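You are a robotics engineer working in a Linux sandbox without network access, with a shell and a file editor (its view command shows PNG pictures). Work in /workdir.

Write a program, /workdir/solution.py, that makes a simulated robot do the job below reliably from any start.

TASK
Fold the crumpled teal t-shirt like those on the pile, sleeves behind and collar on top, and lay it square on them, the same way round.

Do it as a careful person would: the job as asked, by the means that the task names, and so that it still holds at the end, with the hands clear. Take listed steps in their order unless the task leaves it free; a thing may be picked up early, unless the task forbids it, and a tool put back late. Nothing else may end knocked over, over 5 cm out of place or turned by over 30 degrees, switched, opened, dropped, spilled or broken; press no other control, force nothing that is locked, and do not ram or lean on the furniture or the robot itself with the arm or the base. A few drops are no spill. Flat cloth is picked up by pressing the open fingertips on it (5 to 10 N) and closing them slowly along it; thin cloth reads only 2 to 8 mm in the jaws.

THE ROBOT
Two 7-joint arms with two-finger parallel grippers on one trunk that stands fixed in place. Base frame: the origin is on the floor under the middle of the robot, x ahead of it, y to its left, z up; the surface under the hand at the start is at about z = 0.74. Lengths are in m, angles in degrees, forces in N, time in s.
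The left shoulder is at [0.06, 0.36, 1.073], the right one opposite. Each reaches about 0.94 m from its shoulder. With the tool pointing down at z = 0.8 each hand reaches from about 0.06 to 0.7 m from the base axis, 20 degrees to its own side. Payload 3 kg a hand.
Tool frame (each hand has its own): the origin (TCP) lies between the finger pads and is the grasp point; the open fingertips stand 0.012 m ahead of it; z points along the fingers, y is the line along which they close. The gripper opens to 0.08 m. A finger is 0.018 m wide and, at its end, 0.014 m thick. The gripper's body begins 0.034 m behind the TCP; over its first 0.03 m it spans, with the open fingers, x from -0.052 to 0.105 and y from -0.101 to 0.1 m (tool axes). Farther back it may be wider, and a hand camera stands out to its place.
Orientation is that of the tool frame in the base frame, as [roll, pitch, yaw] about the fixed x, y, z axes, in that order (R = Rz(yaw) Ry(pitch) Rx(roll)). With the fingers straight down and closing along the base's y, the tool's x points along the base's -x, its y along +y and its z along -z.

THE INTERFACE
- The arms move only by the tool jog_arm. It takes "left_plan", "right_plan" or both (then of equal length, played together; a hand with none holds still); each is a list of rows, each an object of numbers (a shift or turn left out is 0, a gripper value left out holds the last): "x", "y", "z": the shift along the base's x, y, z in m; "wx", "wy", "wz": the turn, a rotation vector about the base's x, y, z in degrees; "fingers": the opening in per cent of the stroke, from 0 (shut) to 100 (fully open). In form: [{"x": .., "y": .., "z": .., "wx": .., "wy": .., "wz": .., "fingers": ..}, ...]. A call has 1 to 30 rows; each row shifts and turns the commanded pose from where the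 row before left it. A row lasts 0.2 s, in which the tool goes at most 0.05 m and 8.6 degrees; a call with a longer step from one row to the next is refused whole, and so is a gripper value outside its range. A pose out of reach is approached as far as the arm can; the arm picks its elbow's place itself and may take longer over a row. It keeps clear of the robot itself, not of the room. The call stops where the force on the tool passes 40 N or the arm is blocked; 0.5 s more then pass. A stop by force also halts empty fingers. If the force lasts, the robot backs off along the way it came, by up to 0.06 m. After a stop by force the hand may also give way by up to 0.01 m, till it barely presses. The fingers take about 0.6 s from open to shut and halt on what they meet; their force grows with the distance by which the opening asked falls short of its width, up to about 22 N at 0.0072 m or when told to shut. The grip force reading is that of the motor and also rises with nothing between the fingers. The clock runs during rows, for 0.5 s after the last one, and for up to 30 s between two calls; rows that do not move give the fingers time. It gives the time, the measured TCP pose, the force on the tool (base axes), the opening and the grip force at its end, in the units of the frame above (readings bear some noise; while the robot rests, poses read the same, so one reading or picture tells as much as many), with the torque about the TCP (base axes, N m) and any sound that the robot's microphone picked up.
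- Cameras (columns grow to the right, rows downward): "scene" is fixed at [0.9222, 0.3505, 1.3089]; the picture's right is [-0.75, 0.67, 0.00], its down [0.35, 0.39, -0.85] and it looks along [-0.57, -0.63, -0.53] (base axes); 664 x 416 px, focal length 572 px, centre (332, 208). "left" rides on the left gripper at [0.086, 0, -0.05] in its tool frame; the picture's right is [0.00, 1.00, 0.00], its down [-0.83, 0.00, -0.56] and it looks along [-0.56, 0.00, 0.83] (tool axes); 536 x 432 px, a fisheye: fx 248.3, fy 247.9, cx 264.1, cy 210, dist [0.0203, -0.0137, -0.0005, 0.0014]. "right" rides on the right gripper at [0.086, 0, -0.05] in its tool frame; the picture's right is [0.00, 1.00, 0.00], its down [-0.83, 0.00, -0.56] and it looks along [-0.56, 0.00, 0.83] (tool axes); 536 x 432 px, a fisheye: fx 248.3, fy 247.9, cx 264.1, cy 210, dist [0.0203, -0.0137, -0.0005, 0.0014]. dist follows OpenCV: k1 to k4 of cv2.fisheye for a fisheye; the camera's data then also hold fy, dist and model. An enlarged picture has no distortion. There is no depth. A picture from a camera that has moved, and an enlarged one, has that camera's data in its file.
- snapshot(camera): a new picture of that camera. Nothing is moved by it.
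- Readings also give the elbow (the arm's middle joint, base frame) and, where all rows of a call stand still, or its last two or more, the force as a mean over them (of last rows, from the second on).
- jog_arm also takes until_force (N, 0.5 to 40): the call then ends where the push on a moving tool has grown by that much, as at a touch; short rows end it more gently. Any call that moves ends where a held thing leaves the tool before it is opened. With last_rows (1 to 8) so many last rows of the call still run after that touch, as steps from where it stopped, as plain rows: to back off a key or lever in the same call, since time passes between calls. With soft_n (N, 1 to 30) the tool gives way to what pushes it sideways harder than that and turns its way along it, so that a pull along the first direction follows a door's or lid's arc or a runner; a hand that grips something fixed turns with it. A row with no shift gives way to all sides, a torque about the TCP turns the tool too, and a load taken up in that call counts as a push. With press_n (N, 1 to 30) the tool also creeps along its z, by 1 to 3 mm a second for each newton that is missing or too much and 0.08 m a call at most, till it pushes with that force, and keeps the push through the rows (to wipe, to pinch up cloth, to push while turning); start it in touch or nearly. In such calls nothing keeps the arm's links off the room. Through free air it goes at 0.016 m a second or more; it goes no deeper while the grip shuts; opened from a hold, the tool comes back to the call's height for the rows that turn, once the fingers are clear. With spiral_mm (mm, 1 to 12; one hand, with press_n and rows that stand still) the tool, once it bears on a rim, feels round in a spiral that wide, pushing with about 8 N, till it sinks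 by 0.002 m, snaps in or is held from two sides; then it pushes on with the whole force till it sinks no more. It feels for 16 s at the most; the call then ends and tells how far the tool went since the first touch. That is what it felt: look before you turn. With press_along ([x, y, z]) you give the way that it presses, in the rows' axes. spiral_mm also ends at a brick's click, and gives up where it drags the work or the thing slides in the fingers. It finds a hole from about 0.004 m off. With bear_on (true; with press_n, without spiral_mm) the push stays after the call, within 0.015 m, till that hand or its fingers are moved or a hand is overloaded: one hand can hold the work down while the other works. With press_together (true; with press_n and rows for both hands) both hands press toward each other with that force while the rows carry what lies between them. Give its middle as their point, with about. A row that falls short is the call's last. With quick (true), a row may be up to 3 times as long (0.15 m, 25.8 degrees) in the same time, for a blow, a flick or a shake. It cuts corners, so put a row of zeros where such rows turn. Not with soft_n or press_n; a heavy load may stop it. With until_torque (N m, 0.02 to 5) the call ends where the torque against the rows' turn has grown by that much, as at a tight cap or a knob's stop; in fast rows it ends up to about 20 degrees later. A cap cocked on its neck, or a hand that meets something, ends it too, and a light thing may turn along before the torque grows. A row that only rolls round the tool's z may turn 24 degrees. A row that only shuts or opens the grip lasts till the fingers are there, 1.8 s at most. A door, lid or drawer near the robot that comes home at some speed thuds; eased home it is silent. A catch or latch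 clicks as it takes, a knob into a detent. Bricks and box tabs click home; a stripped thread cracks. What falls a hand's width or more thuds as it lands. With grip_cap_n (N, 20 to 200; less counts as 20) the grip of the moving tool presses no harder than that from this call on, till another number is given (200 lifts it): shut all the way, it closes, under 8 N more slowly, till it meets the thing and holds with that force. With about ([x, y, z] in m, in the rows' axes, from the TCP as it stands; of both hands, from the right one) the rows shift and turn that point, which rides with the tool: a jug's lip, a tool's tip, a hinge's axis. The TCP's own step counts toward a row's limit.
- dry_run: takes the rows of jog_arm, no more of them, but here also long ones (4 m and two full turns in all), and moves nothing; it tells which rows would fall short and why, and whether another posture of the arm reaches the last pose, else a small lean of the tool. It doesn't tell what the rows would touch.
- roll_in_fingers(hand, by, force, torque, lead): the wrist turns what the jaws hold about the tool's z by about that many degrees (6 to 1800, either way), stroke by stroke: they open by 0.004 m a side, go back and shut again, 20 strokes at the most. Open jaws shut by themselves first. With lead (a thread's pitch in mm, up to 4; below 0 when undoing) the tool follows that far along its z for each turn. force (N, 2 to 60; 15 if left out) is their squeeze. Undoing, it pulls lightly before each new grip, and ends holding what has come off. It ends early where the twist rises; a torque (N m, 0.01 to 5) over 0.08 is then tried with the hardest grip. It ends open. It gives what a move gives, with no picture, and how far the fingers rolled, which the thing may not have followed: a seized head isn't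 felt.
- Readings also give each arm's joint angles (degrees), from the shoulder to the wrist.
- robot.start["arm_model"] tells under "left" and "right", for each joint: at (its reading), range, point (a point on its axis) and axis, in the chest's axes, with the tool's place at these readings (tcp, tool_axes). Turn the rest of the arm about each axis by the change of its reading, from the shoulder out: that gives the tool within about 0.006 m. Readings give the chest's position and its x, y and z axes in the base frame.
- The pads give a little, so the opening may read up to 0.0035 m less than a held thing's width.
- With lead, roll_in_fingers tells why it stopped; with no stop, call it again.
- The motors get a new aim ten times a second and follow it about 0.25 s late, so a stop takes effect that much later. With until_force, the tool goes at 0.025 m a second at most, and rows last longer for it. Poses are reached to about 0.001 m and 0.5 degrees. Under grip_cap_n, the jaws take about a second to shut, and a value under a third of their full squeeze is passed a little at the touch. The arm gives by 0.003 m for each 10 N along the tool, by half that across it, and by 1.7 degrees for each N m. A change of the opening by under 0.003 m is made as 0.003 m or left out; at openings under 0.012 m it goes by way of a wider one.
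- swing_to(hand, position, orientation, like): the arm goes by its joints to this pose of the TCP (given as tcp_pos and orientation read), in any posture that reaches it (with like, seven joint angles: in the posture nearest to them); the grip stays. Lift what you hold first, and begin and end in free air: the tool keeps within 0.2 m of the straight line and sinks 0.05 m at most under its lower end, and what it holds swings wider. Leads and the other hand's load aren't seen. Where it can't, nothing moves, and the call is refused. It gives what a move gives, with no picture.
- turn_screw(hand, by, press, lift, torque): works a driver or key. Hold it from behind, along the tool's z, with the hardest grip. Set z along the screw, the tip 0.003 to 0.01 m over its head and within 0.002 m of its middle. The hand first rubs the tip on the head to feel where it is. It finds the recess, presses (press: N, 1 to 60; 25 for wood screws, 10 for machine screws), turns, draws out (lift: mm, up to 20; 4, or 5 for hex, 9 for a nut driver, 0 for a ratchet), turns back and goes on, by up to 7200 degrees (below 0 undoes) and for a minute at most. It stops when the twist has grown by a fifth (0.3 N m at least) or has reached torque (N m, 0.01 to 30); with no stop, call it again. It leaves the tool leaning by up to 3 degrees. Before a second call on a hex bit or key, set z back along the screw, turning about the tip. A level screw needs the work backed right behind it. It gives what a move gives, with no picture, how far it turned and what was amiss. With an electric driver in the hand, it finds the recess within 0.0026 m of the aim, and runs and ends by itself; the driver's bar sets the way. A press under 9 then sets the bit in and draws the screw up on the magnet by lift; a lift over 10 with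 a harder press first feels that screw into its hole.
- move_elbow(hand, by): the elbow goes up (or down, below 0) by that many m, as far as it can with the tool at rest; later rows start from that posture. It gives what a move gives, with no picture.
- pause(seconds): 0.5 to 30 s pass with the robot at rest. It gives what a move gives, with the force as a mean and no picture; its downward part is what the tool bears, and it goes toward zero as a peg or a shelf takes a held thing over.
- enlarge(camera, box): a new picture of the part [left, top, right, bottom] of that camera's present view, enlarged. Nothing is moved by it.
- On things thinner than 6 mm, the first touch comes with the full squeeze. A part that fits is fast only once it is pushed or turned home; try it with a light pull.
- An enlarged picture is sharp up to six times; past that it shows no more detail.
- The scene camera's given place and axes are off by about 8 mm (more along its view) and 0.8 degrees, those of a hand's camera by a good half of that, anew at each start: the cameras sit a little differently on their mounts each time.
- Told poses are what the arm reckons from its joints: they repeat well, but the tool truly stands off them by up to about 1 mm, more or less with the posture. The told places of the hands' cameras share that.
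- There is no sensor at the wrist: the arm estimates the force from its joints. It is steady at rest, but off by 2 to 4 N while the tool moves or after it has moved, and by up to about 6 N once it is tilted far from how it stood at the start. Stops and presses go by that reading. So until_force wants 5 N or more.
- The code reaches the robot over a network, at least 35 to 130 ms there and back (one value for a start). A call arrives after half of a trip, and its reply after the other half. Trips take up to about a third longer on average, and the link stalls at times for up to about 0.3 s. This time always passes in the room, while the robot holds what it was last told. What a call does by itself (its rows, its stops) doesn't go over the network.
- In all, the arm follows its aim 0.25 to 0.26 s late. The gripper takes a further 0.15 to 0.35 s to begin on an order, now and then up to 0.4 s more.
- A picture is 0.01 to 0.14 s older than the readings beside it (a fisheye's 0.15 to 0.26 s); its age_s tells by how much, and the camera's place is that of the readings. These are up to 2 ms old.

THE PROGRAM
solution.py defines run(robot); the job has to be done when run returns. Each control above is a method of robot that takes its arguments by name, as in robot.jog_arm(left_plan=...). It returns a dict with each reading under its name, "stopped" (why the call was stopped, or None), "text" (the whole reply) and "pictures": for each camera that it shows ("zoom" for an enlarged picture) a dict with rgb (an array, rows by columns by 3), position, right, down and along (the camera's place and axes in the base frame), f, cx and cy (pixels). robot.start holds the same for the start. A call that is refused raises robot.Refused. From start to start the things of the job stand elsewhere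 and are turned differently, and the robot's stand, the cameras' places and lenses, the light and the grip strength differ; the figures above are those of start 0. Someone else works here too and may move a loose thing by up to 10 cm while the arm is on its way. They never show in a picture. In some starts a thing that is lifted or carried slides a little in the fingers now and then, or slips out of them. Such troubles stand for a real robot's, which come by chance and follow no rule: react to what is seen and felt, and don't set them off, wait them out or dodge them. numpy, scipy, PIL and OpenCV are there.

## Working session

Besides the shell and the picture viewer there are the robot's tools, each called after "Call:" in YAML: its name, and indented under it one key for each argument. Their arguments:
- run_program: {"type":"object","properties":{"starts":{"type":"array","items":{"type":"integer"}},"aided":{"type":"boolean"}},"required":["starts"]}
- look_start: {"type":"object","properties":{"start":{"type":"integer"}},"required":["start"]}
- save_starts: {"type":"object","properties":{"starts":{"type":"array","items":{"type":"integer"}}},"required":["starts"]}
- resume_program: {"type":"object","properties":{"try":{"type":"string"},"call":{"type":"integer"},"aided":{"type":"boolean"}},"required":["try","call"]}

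Start 0 reads:
time: 0.0
left_tcp_pos: [0.4089, 0.037, 1.091]
left_orientation: [-180.0, 0.0, -180.0]
left_wrist_force: [0.0, 0.0, 0.0]
left_wrist_torque: [0.0, 0.0, 0.0]
left_grip_width: 0.08
left_finger_force: 0.0
left_joint angles: [35.4, -13.4, 6.9, 130.4, 1.8, 62.9, 41.4]
left_elbow: [0.0598, 0.3481, 1.3991]
right_tcp_pos: [0.4453, -0.286, 1.0594]
right_orientation: [180.0, 0.0, 180.0]
right_wrist_force: [0.0, 0.0, 0.0]
right_wrist_torque: [0.0, 0.0, 0.0]
right_grip_width: 0.08
right_finger_force: 0.1
right_joint angles: [6.1, -26.7, 4.5, 147.4, 2.4, 59.2, 8.9]
right_elbow: [-0.009, -0.3611, 1.3919]
chest position: [0.0, 0.0002, 1.0729]
chest axes: [[1.0, 0.0, 0.0], [0.0, 1.0, 0.0], [0.0, 0.0, 1.0]]
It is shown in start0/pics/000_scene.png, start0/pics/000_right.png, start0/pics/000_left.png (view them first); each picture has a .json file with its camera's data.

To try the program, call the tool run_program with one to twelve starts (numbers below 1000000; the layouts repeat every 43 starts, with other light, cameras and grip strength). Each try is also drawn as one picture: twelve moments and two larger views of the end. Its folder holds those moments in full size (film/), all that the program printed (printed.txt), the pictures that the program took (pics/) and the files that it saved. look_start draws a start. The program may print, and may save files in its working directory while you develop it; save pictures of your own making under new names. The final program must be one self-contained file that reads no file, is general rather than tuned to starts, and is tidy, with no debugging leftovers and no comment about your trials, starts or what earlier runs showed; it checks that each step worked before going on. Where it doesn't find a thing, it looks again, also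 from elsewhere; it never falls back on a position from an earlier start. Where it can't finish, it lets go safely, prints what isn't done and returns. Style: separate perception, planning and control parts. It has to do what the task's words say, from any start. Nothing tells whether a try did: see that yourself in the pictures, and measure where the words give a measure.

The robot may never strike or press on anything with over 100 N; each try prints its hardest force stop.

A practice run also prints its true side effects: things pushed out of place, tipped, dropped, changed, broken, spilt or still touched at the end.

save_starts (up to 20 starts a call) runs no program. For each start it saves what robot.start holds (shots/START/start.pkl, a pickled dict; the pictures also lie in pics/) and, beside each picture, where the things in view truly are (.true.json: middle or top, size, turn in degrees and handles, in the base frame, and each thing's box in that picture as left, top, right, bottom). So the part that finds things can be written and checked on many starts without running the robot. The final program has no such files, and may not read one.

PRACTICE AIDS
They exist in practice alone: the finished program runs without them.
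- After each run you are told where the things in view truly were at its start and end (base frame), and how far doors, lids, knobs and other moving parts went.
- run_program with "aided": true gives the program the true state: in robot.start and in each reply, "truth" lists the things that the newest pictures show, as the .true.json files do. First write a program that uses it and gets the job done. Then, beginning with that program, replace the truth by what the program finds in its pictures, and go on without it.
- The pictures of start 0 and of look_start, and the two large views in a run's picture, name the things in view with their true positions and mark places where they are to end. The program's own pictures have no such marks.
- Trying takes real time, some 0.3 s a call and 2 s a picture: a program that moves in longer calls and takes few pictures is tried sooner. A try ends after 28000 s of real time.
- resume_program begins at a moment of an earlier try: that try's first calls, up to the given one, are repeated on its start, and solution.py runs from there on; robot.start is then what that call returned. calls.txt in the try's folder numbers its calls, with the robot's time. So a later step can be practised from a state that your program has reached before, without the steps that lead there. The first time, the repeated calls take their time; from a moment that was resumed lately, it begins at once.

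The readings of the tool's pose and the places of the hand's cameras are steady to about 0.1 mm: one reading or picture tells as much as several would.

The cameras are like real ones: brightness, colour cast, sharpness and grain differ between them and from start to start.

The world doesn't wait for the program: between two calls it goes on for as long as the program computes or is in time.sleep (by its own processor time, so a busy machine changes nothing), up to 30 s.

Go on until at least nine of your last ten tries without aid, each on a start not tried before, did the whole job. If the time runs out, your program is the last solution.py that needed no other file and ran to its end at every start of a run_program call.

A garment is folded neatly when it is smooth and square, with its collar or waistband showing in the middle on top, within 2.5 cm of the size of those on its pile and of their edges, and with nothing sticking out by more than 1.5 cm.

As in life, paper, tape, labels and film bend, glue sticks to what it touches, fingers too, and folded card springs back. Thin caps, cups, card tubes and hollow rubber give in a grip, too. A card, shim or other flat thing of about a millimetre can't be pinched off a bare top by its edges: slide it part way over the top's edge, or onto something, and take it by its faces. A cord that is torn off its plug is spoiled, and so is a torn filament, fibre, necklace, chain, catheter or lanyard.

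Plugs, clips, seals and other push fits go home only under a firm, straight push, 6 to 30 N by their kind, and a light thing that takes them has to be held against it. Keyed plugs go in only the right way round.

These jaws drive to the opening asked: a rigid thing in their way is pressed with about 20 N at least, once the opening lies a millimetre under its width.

```bash
cd /workdir; ls -laR . | head -50; cat start0/pics/*.json; nproc; free -g; python3 -c "import numpy, scipy, cv2, PIL; print(numpy.__version__, scipy.__version__, cv2.__version__, PIL.__version__)"; pip list 2>/dev/null
```

```text
.:
total 16
drwxr-xr-x  4 agent agent 4096 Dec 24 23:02 .
drwxr-xr-x 22 root  root  4096 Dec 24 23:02 ..
drwxr-xr-x  2 agent agent 4096 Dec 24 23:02 pics
drwxr-xr-x  3 agent agent 4096 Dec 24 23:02 start0

./pics:
total 8
drwxr-xr-x 2 agent agent 4096 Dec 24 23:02 .
drwxr-xr-x 4 agent agent 4096 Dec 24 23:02 ..

./start0:
total 12
drwxr-xr-x 3 agent agent 4096 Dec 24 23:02 .
drwxr-xr-x 4 agent agent 4096 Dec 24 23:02 ..
drwxr-xr-x 2 agent agent 4096 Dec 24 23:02 pics

./start0/pics:
total 960
drwxr-xr-x 2 agent agent   4096 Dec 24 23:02 .
drwxr-xr-x 3 agent agent   4096 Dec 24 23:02 ..
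-rw-r--r-- 1 agent agent    274 Jan  1  1970 000_left.json
-rw-r--r-- 1 agent agent 292876 Jan  1  1970 000_left.png
-rw-r--r-- 1 agent agent    271 Jan  1  1970 000_right.json
-rw-r--r-- 1 agent agent 273087 Jan  1  1970 000_right.png
-rw-r--r-- 1 agent agent    197 Jan  1  1970 000_scene.json
-rw-r--r-- 1 agent agent 391095 Jan  1  1970 000_scene.png
{"position": [0.3222, 0.0381, 1.1415], "right": [0.0014, 1.0, -0.0001], "down": [0.8266, -0.0011, 0.5627], "along": [0.5627, -0.0009, -0.8266], "f": 248.3, "cx": 264.1, "cy": 210.0, "fy": 247.9, "dist": [0.0203, -0.0137, -0.0005, 0.0014], "model": "fisheye", "age_s": 0.216}{"position": [0.3591, -0.2857, 1.1092], "right": [0.0003, 1.0, -0.0], "down": [0.8274, -0.0002, 0.5616], "along": [0.5616, -0.0003, -0.8274], "f": 248.3, "cx": 264.1, "cy": 210.0, "fy": 247.9, "dist": [0.0203, -0.0137, -0.0005, 0.0014], "model": "fisheye", "age_s": 0.18}{"position": [0.9222, 0.3505, 1.3089], "right": [-0.7458, 0.6662, 0.0], "down": [0.3502, 0.392, -0.8507], "along": [-0.5667, -0.6344, -0.5257], "f": 571.5, "cx": 332.0, "cy": 208.0, "age_s": 0.035}2
               total        used        free      shared  buff/cache   available
Mem:               3           0           3           0           0           3
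Swap:              0           0           0
2.3.5 1.16.1 4.12.0 12.3.0
```

View /workdir/start0/pics/000_scene.png

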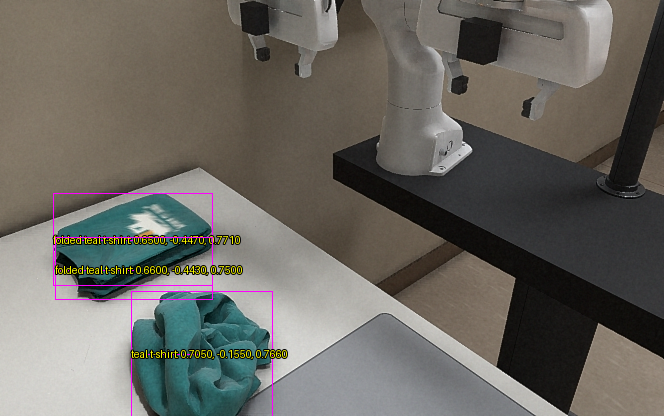

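View /workdir/start0/pics/000_right.png

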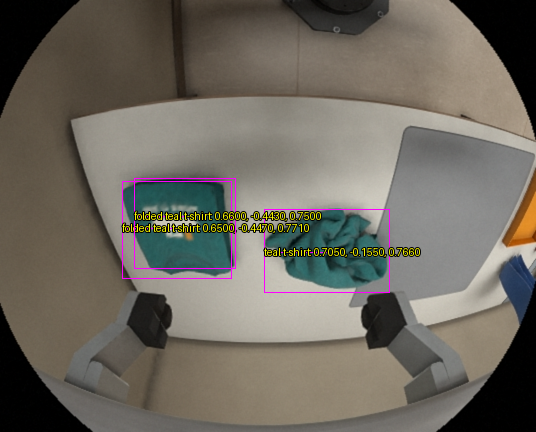

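View /workdir/start0/pics/000_left.png

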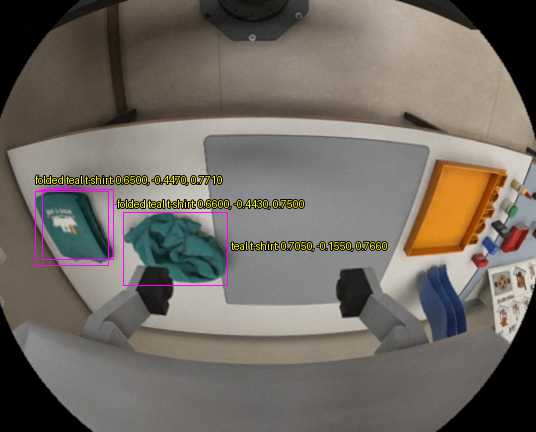

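Call:
save_starts:
  starts: [0,1,2,3,4,5,6,7,8,9,10,11,12,13,14,15,16,17,18,19]

```text
shots/0: start.pkl, pics/000_scene.true.json, pics/000_right.true.json, pics/000_left.true.json
shots/1: start.pkl, pics/000_scene.true.json, pics/000_right.true.json, pics/000_left.true.json
shots/2: start.pkl, pics/000_scene.true.json, pics/000_right.true.json, pics/000_left.true.json
shots/3: start.pkl, pics/000_scene.true.json, pics/000_right.true.json, pics/000_left.true.json
shots/4: start.pkl, pics/000_scene.true.json, pics/000_right.true.json, pics/000_left.true.json
shots/5: start.pkl, pics/000_scene.true.json, pics/000_right.true.json, pics/000_left.true.json
shots/6: start.pkl, pics/000_scene.true.json, pics/000_right.true.json, pics/000_left.true.json
shots/7: start.pkl, pics/000_scene.true.json, pics/000_right.true.json, pics/000_left.true.json
shots/8: start.pkl, pics/000_scene.true.json, pics/000_right.true.json, pics/000_left.true.json
shots/9: start.pkl, pics/000_scene.true.json, pics/000_right.true.json, pics/000_left.true.json
shots/10: start.pkl, pics/000_scene.true.json, pics/000_right.true.json, pics/000_left.true.json
shots/11: start.pkl, pics/000_scene.true.json, pics/000_right.true.json, pics/000_left.true.json
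shots/12: start.pkl, pics/000_scene.true.json, pics/000_right.true.json, pics/000_left.true.json
shots/13: start.pkl, pics/000_scene.true.json, pics/000_right.true.json, pics/000_left.true.json
shots/14: start.pkl, pics/000_scene.true.json, pics/000_right.true.json, pics/000_left.true.json
shots/15: start.pkl, pics/000_scene.true.json, pics/000_right.true.json, pics/000_left.true.json
shots/16: start.pkl, pics/000_scene.true.json, pics/000_right.true.json, pics/000_left.true.json
shots/17: start.pkl, pics/000_scene.true.json, pics/000_right.true.json, pics/000_left.true.json
shots/18: start.pkl, pics/000_scene.true.json, pics/000_right.true.json, pics/000_left.true.json
shots/19: start.pkl, pics/000_scene.true.json, pics/000_right.true.json, pics/000_left.true.json
```

Call:
look_start:
  start: 1

```text
time: 0.0
left_tcp_pos: [0.5738, 0.0128, 1.0408]
left_orientation: [180.0, -0.1, 179.9]
left_wrist_force: [0.0, 0.0, 0.0]
left_wrist_torque: [0.0, 0.0, 0.0]
left_grip_width: 0.08
left_finger_force: 0.1
left_joint angles: [28.1, 14.0, 6.5, 104.8, -1.8, 61.4, 35.1]
left_elbow: [0.193, 0.2781, 1.3599]
right_tcp_pos: [0.4835, -0.4396, 1.0575]
right_orientation: [180.0, -0.1, 180.0]
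right_wrist_force: [0.0, 0.0, 0.0]
right_wrist_torque: [0.0, 0.0, 0.0]
right_grip_width: 0.08
right_finger_force: 0.1
right_joint angles: [-11.6, -19.2, 0.9, 141.3, 0.3, 58.0, -11.0]
right_elbow: [0.0351, -0.3529, 1.3988]
chest position: [-0.0, 0.0001, 1.073]
chest axes: [[1.0, 0.0, 0.0], [0.0, 1.0, 0.0], [0.0, 0.0, 1.0]]
pictures: runs/002_start1/pics/000_scene.png, runs/002_start1/pics/000_right.png, runs/002_start1/pics/000_left.png
```

Call:
save_starts:
  starts: [20,21,22,23,24,25,26,27,28,29,30,31,32,33,34,35,36,37,38,39]

```text
shots/20: start.pkl, pics/000_scene.true.json, pics/000_right.true.json, pics/000_left.true.json
shots/21: start.pkl, pics/000_scene.true.json, pics/000_right.true.json, pics/000_left.true.json
shots/22: start.pkl, pics/000_scene.true.json, pics/000_right.true.json, pics/000_left.true.json
shots/23: start.pkl, pics/000_scene.true.json, pics/000_right.true.json, pics/000_left.true.json
shots/24: start.pkl, pics/000_scene.true.json, pics/000_right.true.json, pics/000_left.true.json
shots/25: start.pkl, pics/000_scene.true.json, pics/000_right.true.json, pics/000_left.true.json
shots/26: start.pkl, pics/000_scene.true.json, pics/000_right.true.json, pics/000_left.true.json
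shots/27: start.pkl, pics/000_scene.true.json, pics/000_right.true.json, pics/000_left.true.json
shots/28: start.pkl, pics/000_scene.true.json, pics/000_right.true.json, pics/000_left.true.json
shots/29: start.pkl, pics/000_scene.true.json, pics/000_right.true.json, pics/000_left.true.json
shots/30: start.pkl, pics/000_scene.true.json, pics/000_right.true.json, pics/000_left.true.json
shots/31: start.pkl, pics/000_scene.true.json, pics/000_right.true.json, pics/000_left.true.json
shots/32: start.pkl, pics/000_scene.true.json, pics/000_right.true.json, pics/000_left.true.json
shots/33: start.pkl, pics/000_scene.true.json, pics/000_right.true.json, pics/000_left.true.json
shots/34: start.pkl, pics/000_scene.true.json, pics/000_right.true.json, pics/000_left.true.json
shots/35: start.pkl, pics/000_scene.true.json, pics/000_right.true.json, pics/000_left.true.json
shots/36: start.pkl, pics/000_scene.true.json, pics/000_right.true.json, pics/000_left.true.json
shots/37: start.pkl, pics/000_scene.true.json, pics/000_right.true.json, pics/000_left.true.json
shots/38: start.pkl, pics/000_scene.true.json, pics/000_right.true.json, pics/000_left.true.json
shots/39: start.pkl, pics/000_scene.true.json, pics/000_right.true.json, pics/000_left.true.json
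```

Call:
save_starts:
  starts: [40,41,42,43,44,86]

```text
shots/40: start.pkl, pics/000_scene.true.json, pics/000_right.true.json, pics/000_left.true.json
shots/41: start.pkl, pics/000_scene.true.json, pics/000_right.true.json, pics/000_left.true.json
shots/42: start.pkl, pics/000_scene.true.json, pics/000_right.true.json, pics/000_left.true.json
shots/43: start.pkl, pics/000_scene.true.json, pics/000_right.true.json, pics/000_left.true.json
shots/44: start.pkl, pics/000_scene.true.json, pics/000_right.true.json, pics/000_left.true.json
shots/86: start.pkl, pics/000_scene.true.json, pics/000_right.true.json, pics/000_left.true.json
```

```bash
cd /workdir; ls shots/0 shots/0/pics; cat shots/0/pics/*.true.json; python3 -c "
import pickle
d=pickle.load(open('shots/0/start.pkl','rb'))
for k,v in d.items():
    if k!='pictures': print(k, ':', v)
for k,v in d['pictures'].items(): print(k, {a:(b if a!='rgb' else b.shape) for a,b in v.items()})
"
```

```text
shots/0:
pics
start.pkl

shots/0/pics:
000_left.json
000_left.png
000_left.true.json
000_right.json
000_right.png
000_right.true.json
000_scene.json
000_scene.png
000_scene.true.json
{"time_s": 0.0, "things": [{"name": "teal t-shirt", "centre": [0.705, -0.155, 0.766], "corners": [[0.611, -0.118, 0.755], [0.677, -0.288, 0.747], [0.773, -0.173, 0.76], [0.735, -0.042, 0.777]], "top_z": 0.827, "own_corners": [[0.657, -0.259, 0.742], [0.633, -0.087, 0.747], [0.692, -0.114, 0.741], [0.703, -0.201, 0.741]], "lies_open": 0.22, "neck": [0.715, -0.084, 0.751], "box": [123, 212, 227, 285]}, {"name": "folded teal t-shirt", "centre": [0.65, -0.447, 0.771], "size": [0.189, 0.229, 0.021], "yaw": -89.0, "tilt": 0, "foot_top_z": [0.761, 0.782], "box": [35, 191, 108, 265]}, {"name": "folded teal t-shirt", "centre": [0.66, -0.443, 0.75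], "size": [0.189, 0.229, 0.021], "yaw": -91.0, "tilt": 0, "foot_top_z": [0.738, 0.762], "box": [42, 189, 113, 259]}]}{"time_s": 0.0, "things": [{"name": "teal t-shirt", "centre": [0.705, -0.155, 0.766], "corners": [[0.611, -0.118, 0.755], [0.677, -0.288, 0.747], [0.773, -0.173, 0.76], [0.735, -0.042, 0.777]], "top_z": 0.827, "own_corners": [[0.657, -0.259, 0.742], [0.633, -0.087, 0.747], [0.692, -0.114, 0.741], [0.703, -0.201, 0.741]], "lies_open": 0.22, "neck": [0.715, -0.084, 0.751], "box": [264, 209, 389, 292]}, {"name": "folded teal t-shirt", "centre": [0.65, -0.447, 0.771], "size": [0.189, 0.229, 0.021], "yaw": -89.0, "tilt": 0, "foot_top_z": [0.761, 0.782], "box": [122, 181, 231, 278]}, {"name": "folded teal t-shirt", "centre": [0.66, -0.443, 0.75], "size": [0.189, 0.229, 0.021], "yaw": -91.0, "tilt": 0, "foot_top_z": [0.738, 0.762], "box": [134, 178, 235, 268]}]}{"time_s": 0.0, "things": [{"name": "teal t-shirt", "centre": [0.705, -0.155, 0.766], "corners": [[0.611, -0.118, 0.755], [0.677, -0.288, 0.747], [0.773, -0.173, 0.76], [0.735, -0.042, 0.777]], "top_z": 0.827, "own_corners": [[0.657, -0.259, 0.742], [0.633, -0.087, 0.747], [0.692, -0.114, 0.741], [0.703, -0.201, 0.741]], "lies_open": 0.22, "neck": [0.715, -0.084, 0.751], "box": [131, 291, 272, 416]}, {"name": "folded teal t-shirt", "centre": [0.65, -0.447, 0.771], "size": [0.189, 0.229, 0.021], "yaw": -89.0, "tilt": 0, "foot_top_z": [0.761, 0.782], "box": [53, 193, 212, 285]}, {"name": "folded teal t-shirt", "centre": [0.66, -0.443, 0.75], "size": [0.189, 0.229, 0.021], "yaw": -91.0, "tilt": 0, "foot_top_z": [0.738, 0.762], "box": [55, 237, 212, 299]}]}stopped : None
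text : time: 0.0
left_tcp_pos: [0.4089, 0.037, 1.091]
left_orientation: [-180.0, 0.0, -180.0]
left_wrist_force: [0.0, 0.0, 0.0]
left_wrist_torque: [0.0, 0.0, 0.0]
left_grip_width: 0.08
left_finger_force: 0.0
left_joint angles: [35.4, -13.4, 6.9, 130.4, 1.8, 62.9, 41.4]
left_elbow: [0.0598, 0.3481, 1.3991]
right_tcp_pos: [0.4453, -0.286, 1.0594]
right_orientation: [180.0, 0.0, 180.0]
right_wrist_force: [0.0, 0.0, 0.0]
right_wrist_torque: [0.0, 0.0, 0.0]
right_grip_width: 0.08
right_finger_force: 0.1
right_joint angles: [6.1, -26.7, 4.5, 147.4, 2.4, 59.2, 8.9]
right_elbow: [-0.009, -0.3611, 1.3919]
chest position: [0.0, 0.0002, 1.0729]
chest axes: [[1.0, 0.0, 0.0], [0.0, 1.0, 0.0], [0.0, 0.0, 1.0]]
time : 0.0
left_tcp_pos : [0.4089, 0.037, 1.091]
left_orientation : [-180.0, 0.0, -180.0]
left_wrist_force : [0.0, 0.0, 0.0]
left_wrist_torque : [0.0, 0.0, 0.0]
left_grip_width : 0.08
left_finger_force : 0.0
left_joint angles : [35.4, -13.4, 6.9, 130.4, 1.8, 62.9, 41.4]
left_elbow : [0.0598, 0.3481, 1.3991]
right_tcp_pos : [0.4453, -0.286, 1.0594]
right_orientation : [180.0, 0.0, 180.0]
right_wrist_force : [0.0, 0.0, 0.0]
right_wrist_torque : [0.0, 0.0, 0.0]
right_grip_width : 0.08
right_finger_force : 0.1
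right_joint angles : [6.1, -26.7, 4.5, 147.4, 2.4, 59.2, 8.9]
right_elbow : [-0.009, -0.3611, 1.3919]
chest position : [0.0, 0.0002, 1.0729]
chest axes : [[1.0, 0.0, 0.0], [0.0, 1.0, 0.0], [0.0, 0.0, 1.0]]
arm_model : {'left': {'at': [35.45, -13.39, 6.92, 130.38, 1.78, 62.89, 41.35], 'range': [[-164.0, 164.0], [-99.0, 99.0], [-164.0, 164.0], [6.0, 174.0], [-164.0, 164.0], [-33.0, 179.0], [-209.0, 119.0]], 'point': [[0.06, 0.36, 0.0], [0.06, 0.36, 0.0], [0.0004, 0.4025, 0.3074], [0.0595, 0.3481, 0.3264], [0.3426, 0.0954, 0.2251], [0.3426, 0.0954, 0.2251], [0.4087, 0.0372, 0.1181]], 'axis': [[0.0, 0.0, -1.0], [0.58, 0.8147, 0.0], [0.1887, -0.1343, -0.9728], [0.6713, 0.7407, 0.0279], [-0.6683, 0.5885, 0.455], [0.661, 0.7504, 0.0003], [-0.0007, 0.0003, 1.0]], 'slides': [False, False, False, False, False, False, False], 'tcp': [0.4088, 0.0372, 0.0181], 'tool_axes': [[-1.0, 0.0004, -0.0007], [0.0004, 1.0, -0.0003], [0.0007, -0.0003, -1.0]]}, 'right': {'at': [6.08, -26.65, 4.55, 147.41, 2.37, 59.25, 8.91], 'range': [[-164.0, 164.0], [-99.0, 99.0], [-164.0, 164.0], [6.0, 174.0], [-164.0, 164.0], [-33.0, 179.0], [-209.0, 119.0]], 'point': [[0.06, -0.36, 0.0], [0.06, -0.36, 0.0], [-0.081, -0.375, 0.2824], [-0.0086, -0.3607, 0.3193], [0.3584, -0.2996, 0.1935], [0.3584, -0.2996, 0.1935], [0.4453, -0.2859, 0.0864]], 'axis': [[0.0, 0.0, 1.0], [-0.106, 0.9944, 0.0], [-0.4461, -0.0476, 0.8937], [-0.1761, 0.9837, -0.0356], [0.8485, 0.1334, -0.5121], [-0.1554, 0.9879, -0.0001], [-0.0008, -0.0002, -1.0]], 'slides': [False, False, False, False, False, False, False], 'tcp': [0.4452, -0.286, -0.0136], 'tool_axes': [[-1.0, -0.0004, 0.0008], [-0.0004, 1.0, -0.0002], [-0.0008, -0.0002, -1.0]]}}
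scene {'position': array([0.9222, 0.3505, 1.3089]), 'right': array([-0.7458,  0.6662,  0.    ]), 'down': array([ 0.3502,  0.392 , -0.8507]), 'along': array([-0.5667, -0.6344, -0.5257]), 'f': 571.5, 'cx': 332.0, 'cy': 208.0, 'age_s': 0.035, 'rgb': (416, 664, 3)}
right {'position': array([ 0.3591, -0.2857,  1.1092]), 'right': array([ 3.e-04,  1.e+00, -0.e+00]), 'down': array([ 8.274e-01, -2.000e-04,  5.616e-01]), 'along': array([ 5.616e-01, -3.000e-04, -8.274e-01]), 'f': 248.3, 'cx': 264.1, 'cy': 210.0, 'fy': 247.9, 'dist': array([ 0.0203, -0.0137, -0.0005,  0.0014]), 'model': 'fisheye', 'age_s': 0.18, 'rgb': (432, 536, 3)}
left {'position': array([0.3222, 0.0381, 1.1415]), 'right': array([ 1.4e-03,  1.0e+00, -1.0e-04]), 'down': array([ 0.8266, -0.0011,  0.5627]), 'along': array([ 0.5627, -0.0009, -0.8266]), 'f': 248.3, 'cx': 264.1, 'cy': 210.0, 'fy': 247.9, 'dist': array([ 0.0203, -0.0137, -0.0005,  0.0014]), 'model': 'fisheye', 'age_s': 0.216, 'rgb': (432, 536, 3)}
```

```bash
cd /workdir; mkdir -p tools view; cat > tools/mont.py <<'E'
import pickle,numpy as np,cv2,json,sys
for cam in ['right','left','scene']:
  for part in range(3):
    ims=[]
    for s in range(part*15,min(part*15+15,45)):
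        d=pickle.load(open(f'shots/{s}/start.pkl','rb'))
        im=d['pictures'][cam]['rgb'][:,:,::-1].copy()
        im=cv2.resize(im,(400,320),interpolation=cv2.INTER_AREA)
        cv2.putText(im,str(s),(5,25),0,0.8,(0,255,255),2)
        ims.append(im)
    cv2.imwrite(f'view/m_{cam}{part}.png',np.vstack([np.hstack(ims[i:i+5]) for i in range(0,15,5)]))
for s in list(range(45))+[86]:
    T={}
    for cam in ['right','left','scene']:
        for t in json.load(open(f'shots/{s}/pics/000_{cam}.true.json'))['things']:
            T[(t['name'],tuple(t['centre']))]=t
    print(s,' | '.join(f"{t['name'][:9]} {t['centre']} {t.get('size','')} {t.get('yaw','')} {t.get('lies_open','')}" for t in T.values()))
E
python3 tools/mont.py
```

```text
0 teal t-sh [0.705, -0.155, 0.766]   0.22 | folded te [0.65, -0.447, 0.771] [0.189, 0.229, 0.021] -89.0  | folded te [0.66, -0.443, 0.75] [0.189, 0.229, 0.021] -91.0 
1 teal t-sh [0.52, -0.208, 0.766]   0.22 | folded te [0.5, -0.497, 0.771] [0.189, 0.229, 0.021] -89.0  | folded te [0.51, -0.493, 0.75] [0.189, 0.229, 0.021] -91.0 
2 teal t-sh [0.484, -0.093, 0.766]   0.22 | folded te [0.5, -0.397, 0.771] [0.189, 0.229, 0.021] -89.0  | folded te [0.51, -0.393, 0.75] [0.189, 0.229, 0.021] -91.0 
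3 teal t-sh [0.516, -0.213, 0.766]   0.22 | folded te [0.55, -0.497, 0.771] [0.189, 0.229, 0.021] -89.0  | folded te [0.56, -0.493, 0.75] [0.189, 0.229, 0.021] -91.0 
4 teal t-sh [0.697, -0.194, 0.766]   0.22 | folded te [0.65, -0.497, 0.771] [0.189, 0.229, 0.021] -89.0  | folded te [0.66, -0.493, 0.75] [0.189, 0.229, 0.021] -91.0 
5 teal t-sh [0.649, -0.086, 0.766]   0.22 | folded te [0.6, -0.397, 0.771] [0.189, 0.229, 0.021] -89.0  | folded te [0.61, -0.393, 0.75] [0.189, 0.229, 0.021] -91.0 
6 teal t-sh [0.648, -0.166, 0.766]   0.22 | folded te [0.65, -0.447, 0.771] [0.189, 0.229, 0.021] -89.0  | folded te [0.66, -0.443, 0.75] [0.189, 0.229, 0.021] -91.0 
7 teal t-sh [0.699, -0.203, 0.766]   0.22 | folded te [0.65, -0.497, 0.771] [0.189, 0.229, 0.021] -89.0  | folded te [0.66, -0.493, 0.75] [0.189, 0.229, 0.021] -91.0 
8 teal t-sh [0.586, -0.237, 0.766]   0.22 | folded te [0.5, -0.547, 0.771] [0.189, 0.229, 0.021] -89.0  | folded te [0.51, -0.543, 0.75] [0.189, 0.229, 0.021] -91.0 
9 teal t-sh [0.617, -0.253, 0.766]   0.22 | folded te [0.55, -0.547, 0.771] [0.189, 0.229, 0.021] -89.0  | folded te [0.56, -0.543, 0.75] [0.189, 0.229, 0.021] -91.0 
10 teal t-sh [0.608, -0.297, 0.766]   0.22 | folded te [0.55, -0.597, 0.771] [0.189, 0.229, 0.021] -89.0  | folded te [0.56, -0.593, 0.75] [0.189, 0.229, 0.021] -91.0 
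11 teal t-sh [0.538, -0.243, 0.766]   0.22 | folded te [0.5, -0.547, 0.771] [0.189, 0.229, 0.021] -89.0  | folded te [0.51, -0.543, 0.75] [0.189, 0.229, 0.021] -91.0 
12 teal t-sh [0.489, -0.149, 0.766]   0.22 | folded te [0.5, -0.447, 0.771] [0.189, 0.229, 0.021] -89.0  | folded te [0.51, -0.443, 0.75] [0.189, 0.229, 0.021] -91.0 
13 teal t-sh [0.732, -0.153, 0.766]   0.22 | folded te [0.7, -0.447, 0.771] [0.189, 0.229, 0.021] -89.0  | folded te [0.71, -0.443, 0.75] [0.189, 0.229, 0.021] -91.0 
14 teal t-sh [0.652, -0.163, 0.766]   0.22 | folded te [0.65, -0.447, 0.771] [0.189, 0.229, 0.021] -89.0  | folded te [0.66, -0.443, 0.75] [0.189, 0.229, 0.021] -91.0 
15 teal t-sh [0.59, -0.147, 0.766]   0.22 | folded te [0.6, -0.447, 0.771] [0.189, 0.229, 0.021] -89.0  | folded te [0.61, -0.443, 0.75] [0.189, 0.229, 0.021] -91.0 
16 teal t-sh [0.725, -0.099, 0.766]   0.22 | folded te [0.65, -0.397, 0.771] [0.189, 0.229, 0.021] -89.0  | folded te [0.66, -0.393, 0.75] [0.189, 0.229, 0.021] -91.0 
17 teal t-sh [0.733, -0.164, 0.766]   0.22 | folded te [0.65, -0.447, 0.771] [0.189, 0.229, 0.021] -89.0  | folded te [0.66, -0.443, 0.75] [0.189, 0.229, 0.021] -91.0 
18 teal t-sh [0.656, -0.128, 0.766]   0.22 | folded te [0.65, -0.447, 0.771] [0.189, 0.229, 0.021] -89.0  | folded te [0.66, -0.443, 0.75] [0.189, 0.229, 0.021] -91.0 
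19 teal t-sh [0.628, -0.308, 0.766]   0.22 | folded te [0.65, -0.597, 0.771] [0.189, 0.229, 0.021] -89.0  | folded te [0.66, -0.593, 0.75] [0.189, 0.229, 0.021] -91.0 
20 teal t-sh [0.626, -0.167, 0.766]   0.22 | folded te [0.6, -0.497, 0.771] [0.189, 0.229, 0.021] -89.0  | folded te [0.61, -0.493, 0.75] [0.189, 0.229, 0.021] -91.0 
21 teal t-sh [0.555, -0.22, 0.766]   0.22 | folded te [0.5, -0.497, 0.771] [0.189, 0.229, 0.021] -89.0  | folded te [0.51, -0.493, 0.75] [0.189, 0.229, 0.021] -91.0 
22 teal t-sh [0.482, -0.087, 0.766]   0.22 | folded te [0.5, -0.397, 0.771] [0.189, 0.229, 0.021] -89.0  | folded te [0.51, -0.393, 0.75] [0.189, 0.229, 0.021] -91.0 
23 teal t-sh [0.739, -0.07, 0.766]   0.22 | folded te [0.7, -0.397, 0.771] [0.189, 0.229, 0.021] -89.0  | folded te [0.71, -0.393, 0.75] [0.189, 0.229, 0.021] -91.0 
24 teal t-sh [0.549, -0.08, 0.766]   0.22 | folded te [0.5, -0.397, 0.771] [0.189, 0.229, 0.021] -89.0  | folded te [0.51, -0.393, 0.75] [0.189, 0.229, 0.021] -91.0 
25 teal t-sh [0.692, -0.257, 0.766]   0.22 | folded te [0.6, -0.547, 0.771] [0.189, 0.229, 0.021] -89.0  | folded te [0.61, -0.543, 0.75] [0.189, 0.229, 0.021] -91.0 
26 teal t-sh [0.615, -0.15, 0.766]   0.22 | folded te [0.55, -0.447, 0.771] [0.189, 0.229, 0.021] -89.0  | folded te [0.56, -0.443, 0.75] [0.189, 0.229, 0.021] -91.0 
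27 teal t-sh [0.443, -0.282, 0.766]   0.22 | folded te [0.45, -0.547, 0.771] [0.189, 0.229, 0.021] -89.0  | folded te [0.46, -0.543, 0.75] [0.189, 0.229, 0.021] -91.0 
28 teal t-sh [0.65, -0.15, 0.766]   0.22 | folded te [0.65, -0.447, 0.771] [0.189, 0.229, 0.021] -89.0  | folded te [0.66, -0.443, 0.75] [0.189, 0.229, 0.021] -91.0 
29 teal t-sh [0.633, -0.179, 0.766]   0.22 | folded te [0.55, -0.497, 0.771] [0.189, 0.229, 0.021] -89.0  | folded te [0.56, -0.493, 0.75] [0.189, 0.229, 0.021] -91.0 
30 teal t-sh [0.617, -0.095, 0.766]   0.22 | folded te [0.6, -0.397, 0.771] [0.189, 0.229, 0.021] -89.0  | folded te [0.61, -0.393, 0.75] [0.189, 0.229, 0.021] -91.0 
31 teal t-sh [0.662, -0.181, 0.766]   0.22 | folded te [0.6, -0.497, 0.771] [0.189, 0.229, 0.021] -89.0  | folded te [0.61, -0.493, 0.75] [0.189, 0.229, 0.021] -91.0 
32 teal t-sh [0.5, -0.166, 0.766]   0.22 | folded te [0.5, -0.497, 0.771] [0.189, 0.229, 0.021] -89.0  | folded te [0.51, -0.493, 0.75] [0.189, 0.229, 0.021] -91.0 
33 teal t-sh [0.516, -0.119, 0.766]   0.22 | folded te [0.5, -0.447, 0.771] [0.189, 0.229, 0.021] -89.0  | folded te [0.51, -0.443, 0.75] [0.189, 0.229, 0.021] -91.0 
34 teal t-sh [0.765, -0.264, 0.766]   0.22 | folded te [0.7, -0.547, 0.771] [0.189, 0.229, 0.021] -89.0  | folded te [0.71, -0.543, 0.75] [0.189, 0.229, 0.021] -91.0 
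35 teal t-sh [0.428, -0.154, 0.766]   0.22 | folded te [0.45, -0.447, 0.771] [0.189, 0.229, 0.021] -89.0  | folded te [0.46, -0.443, 0.75] [0.189, 0.229, 0.021] -91.0 
36 teal t-sh [0.492, -0.149, 0.766]   0.22 | folded te [0.5, -0.447, 0.771] [0.189, 0.229, 0.021] -89.0  | folded te [0.51, -0.443, 0.75] [0.189, 0.229, 0.021] -91.0 
37 teal t-sh [0.481, -0.112, 0.766]   0.22 | folded te [0.5, -0.397, 0.771] [0.189, 0.229, 0.021] -89.0  | folded te [0.51, -0.393, 0.75] [0.189, 0.229, 0.021] -91.0 
38 teal t-sh [0.557, -0.271, 0.766]   0.22 | folded te [0.5, -0.547, 0.771] [0.189, 0.229, 0.021] -89.0  | folded te [0.51, -0.543, 0.75] [0.189, 0.229, 0.021] -91.0 
39 teal t-sh [0.542, -0.148, 0.766]   0.22 | folded te [0.55, -0.447, 0.771] [0.189, 0.229, 0.021] -89.0  | folded te [0.56, -0.443, 0.75] [0.189, 0.229, 0.021] -91.0 
40 teal t-sh [0.585, -0.315, 0.766]   0.22 | folded te [0.6, -0.597, 0.771] [0.189, 0.229, 0.021] -89.0  | folded te [0.61, -0.593, 0.75] [0.189, 0.229, 0.021] -91.0 
41 teal t-sh [0.449, -0.266, 0.766]   0.22 | folded te [0.5, -0.547, 0.771] [0.189, 0.229, 0.021] -89.0  | folded te [0.51, -0.543, 0.75] [0.189, 0.229, 0.021] -91.0 
42 teal t-sh [0.526, -0.214, 0.766]   0.21 | folded te [0.5, -0.497, 0.771] [0.189, 0.229, 0.021] -89.0  | folded te [0.51, -0.493, 0.75] [0.189, 0.229, 0.021] -91.0 
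43 teal t-sh [0.705, -0.154, 0.766]   0.22 | folded te [0.65, -0.447, 0.771] [0.189, 0.229, 0.021] -89.0  | folded te [0.66, -0.443, 0.75] [0.189, 0.229, 0.021] -91.0 
44 teal t-sh [0.52, -0.207, 0.766]   0.22 | folded te [0.5, -0.497, 0.771] [0.189, 0.229, 0.021] -89.0  | folded te [0.51, -0.493, 0.75] [0.189, 0.229, 0.021] -91.0 
86 teal t-sh [0.705, -0.154, 0.766]   0.22 | folded te [0.65, -0.447, 0.771] [0.189, 0.229, 0.021] -89.0  | folded te [0.66, -0.443, 0.75] [0.189, 0.229, 0.021] -91.0 
```

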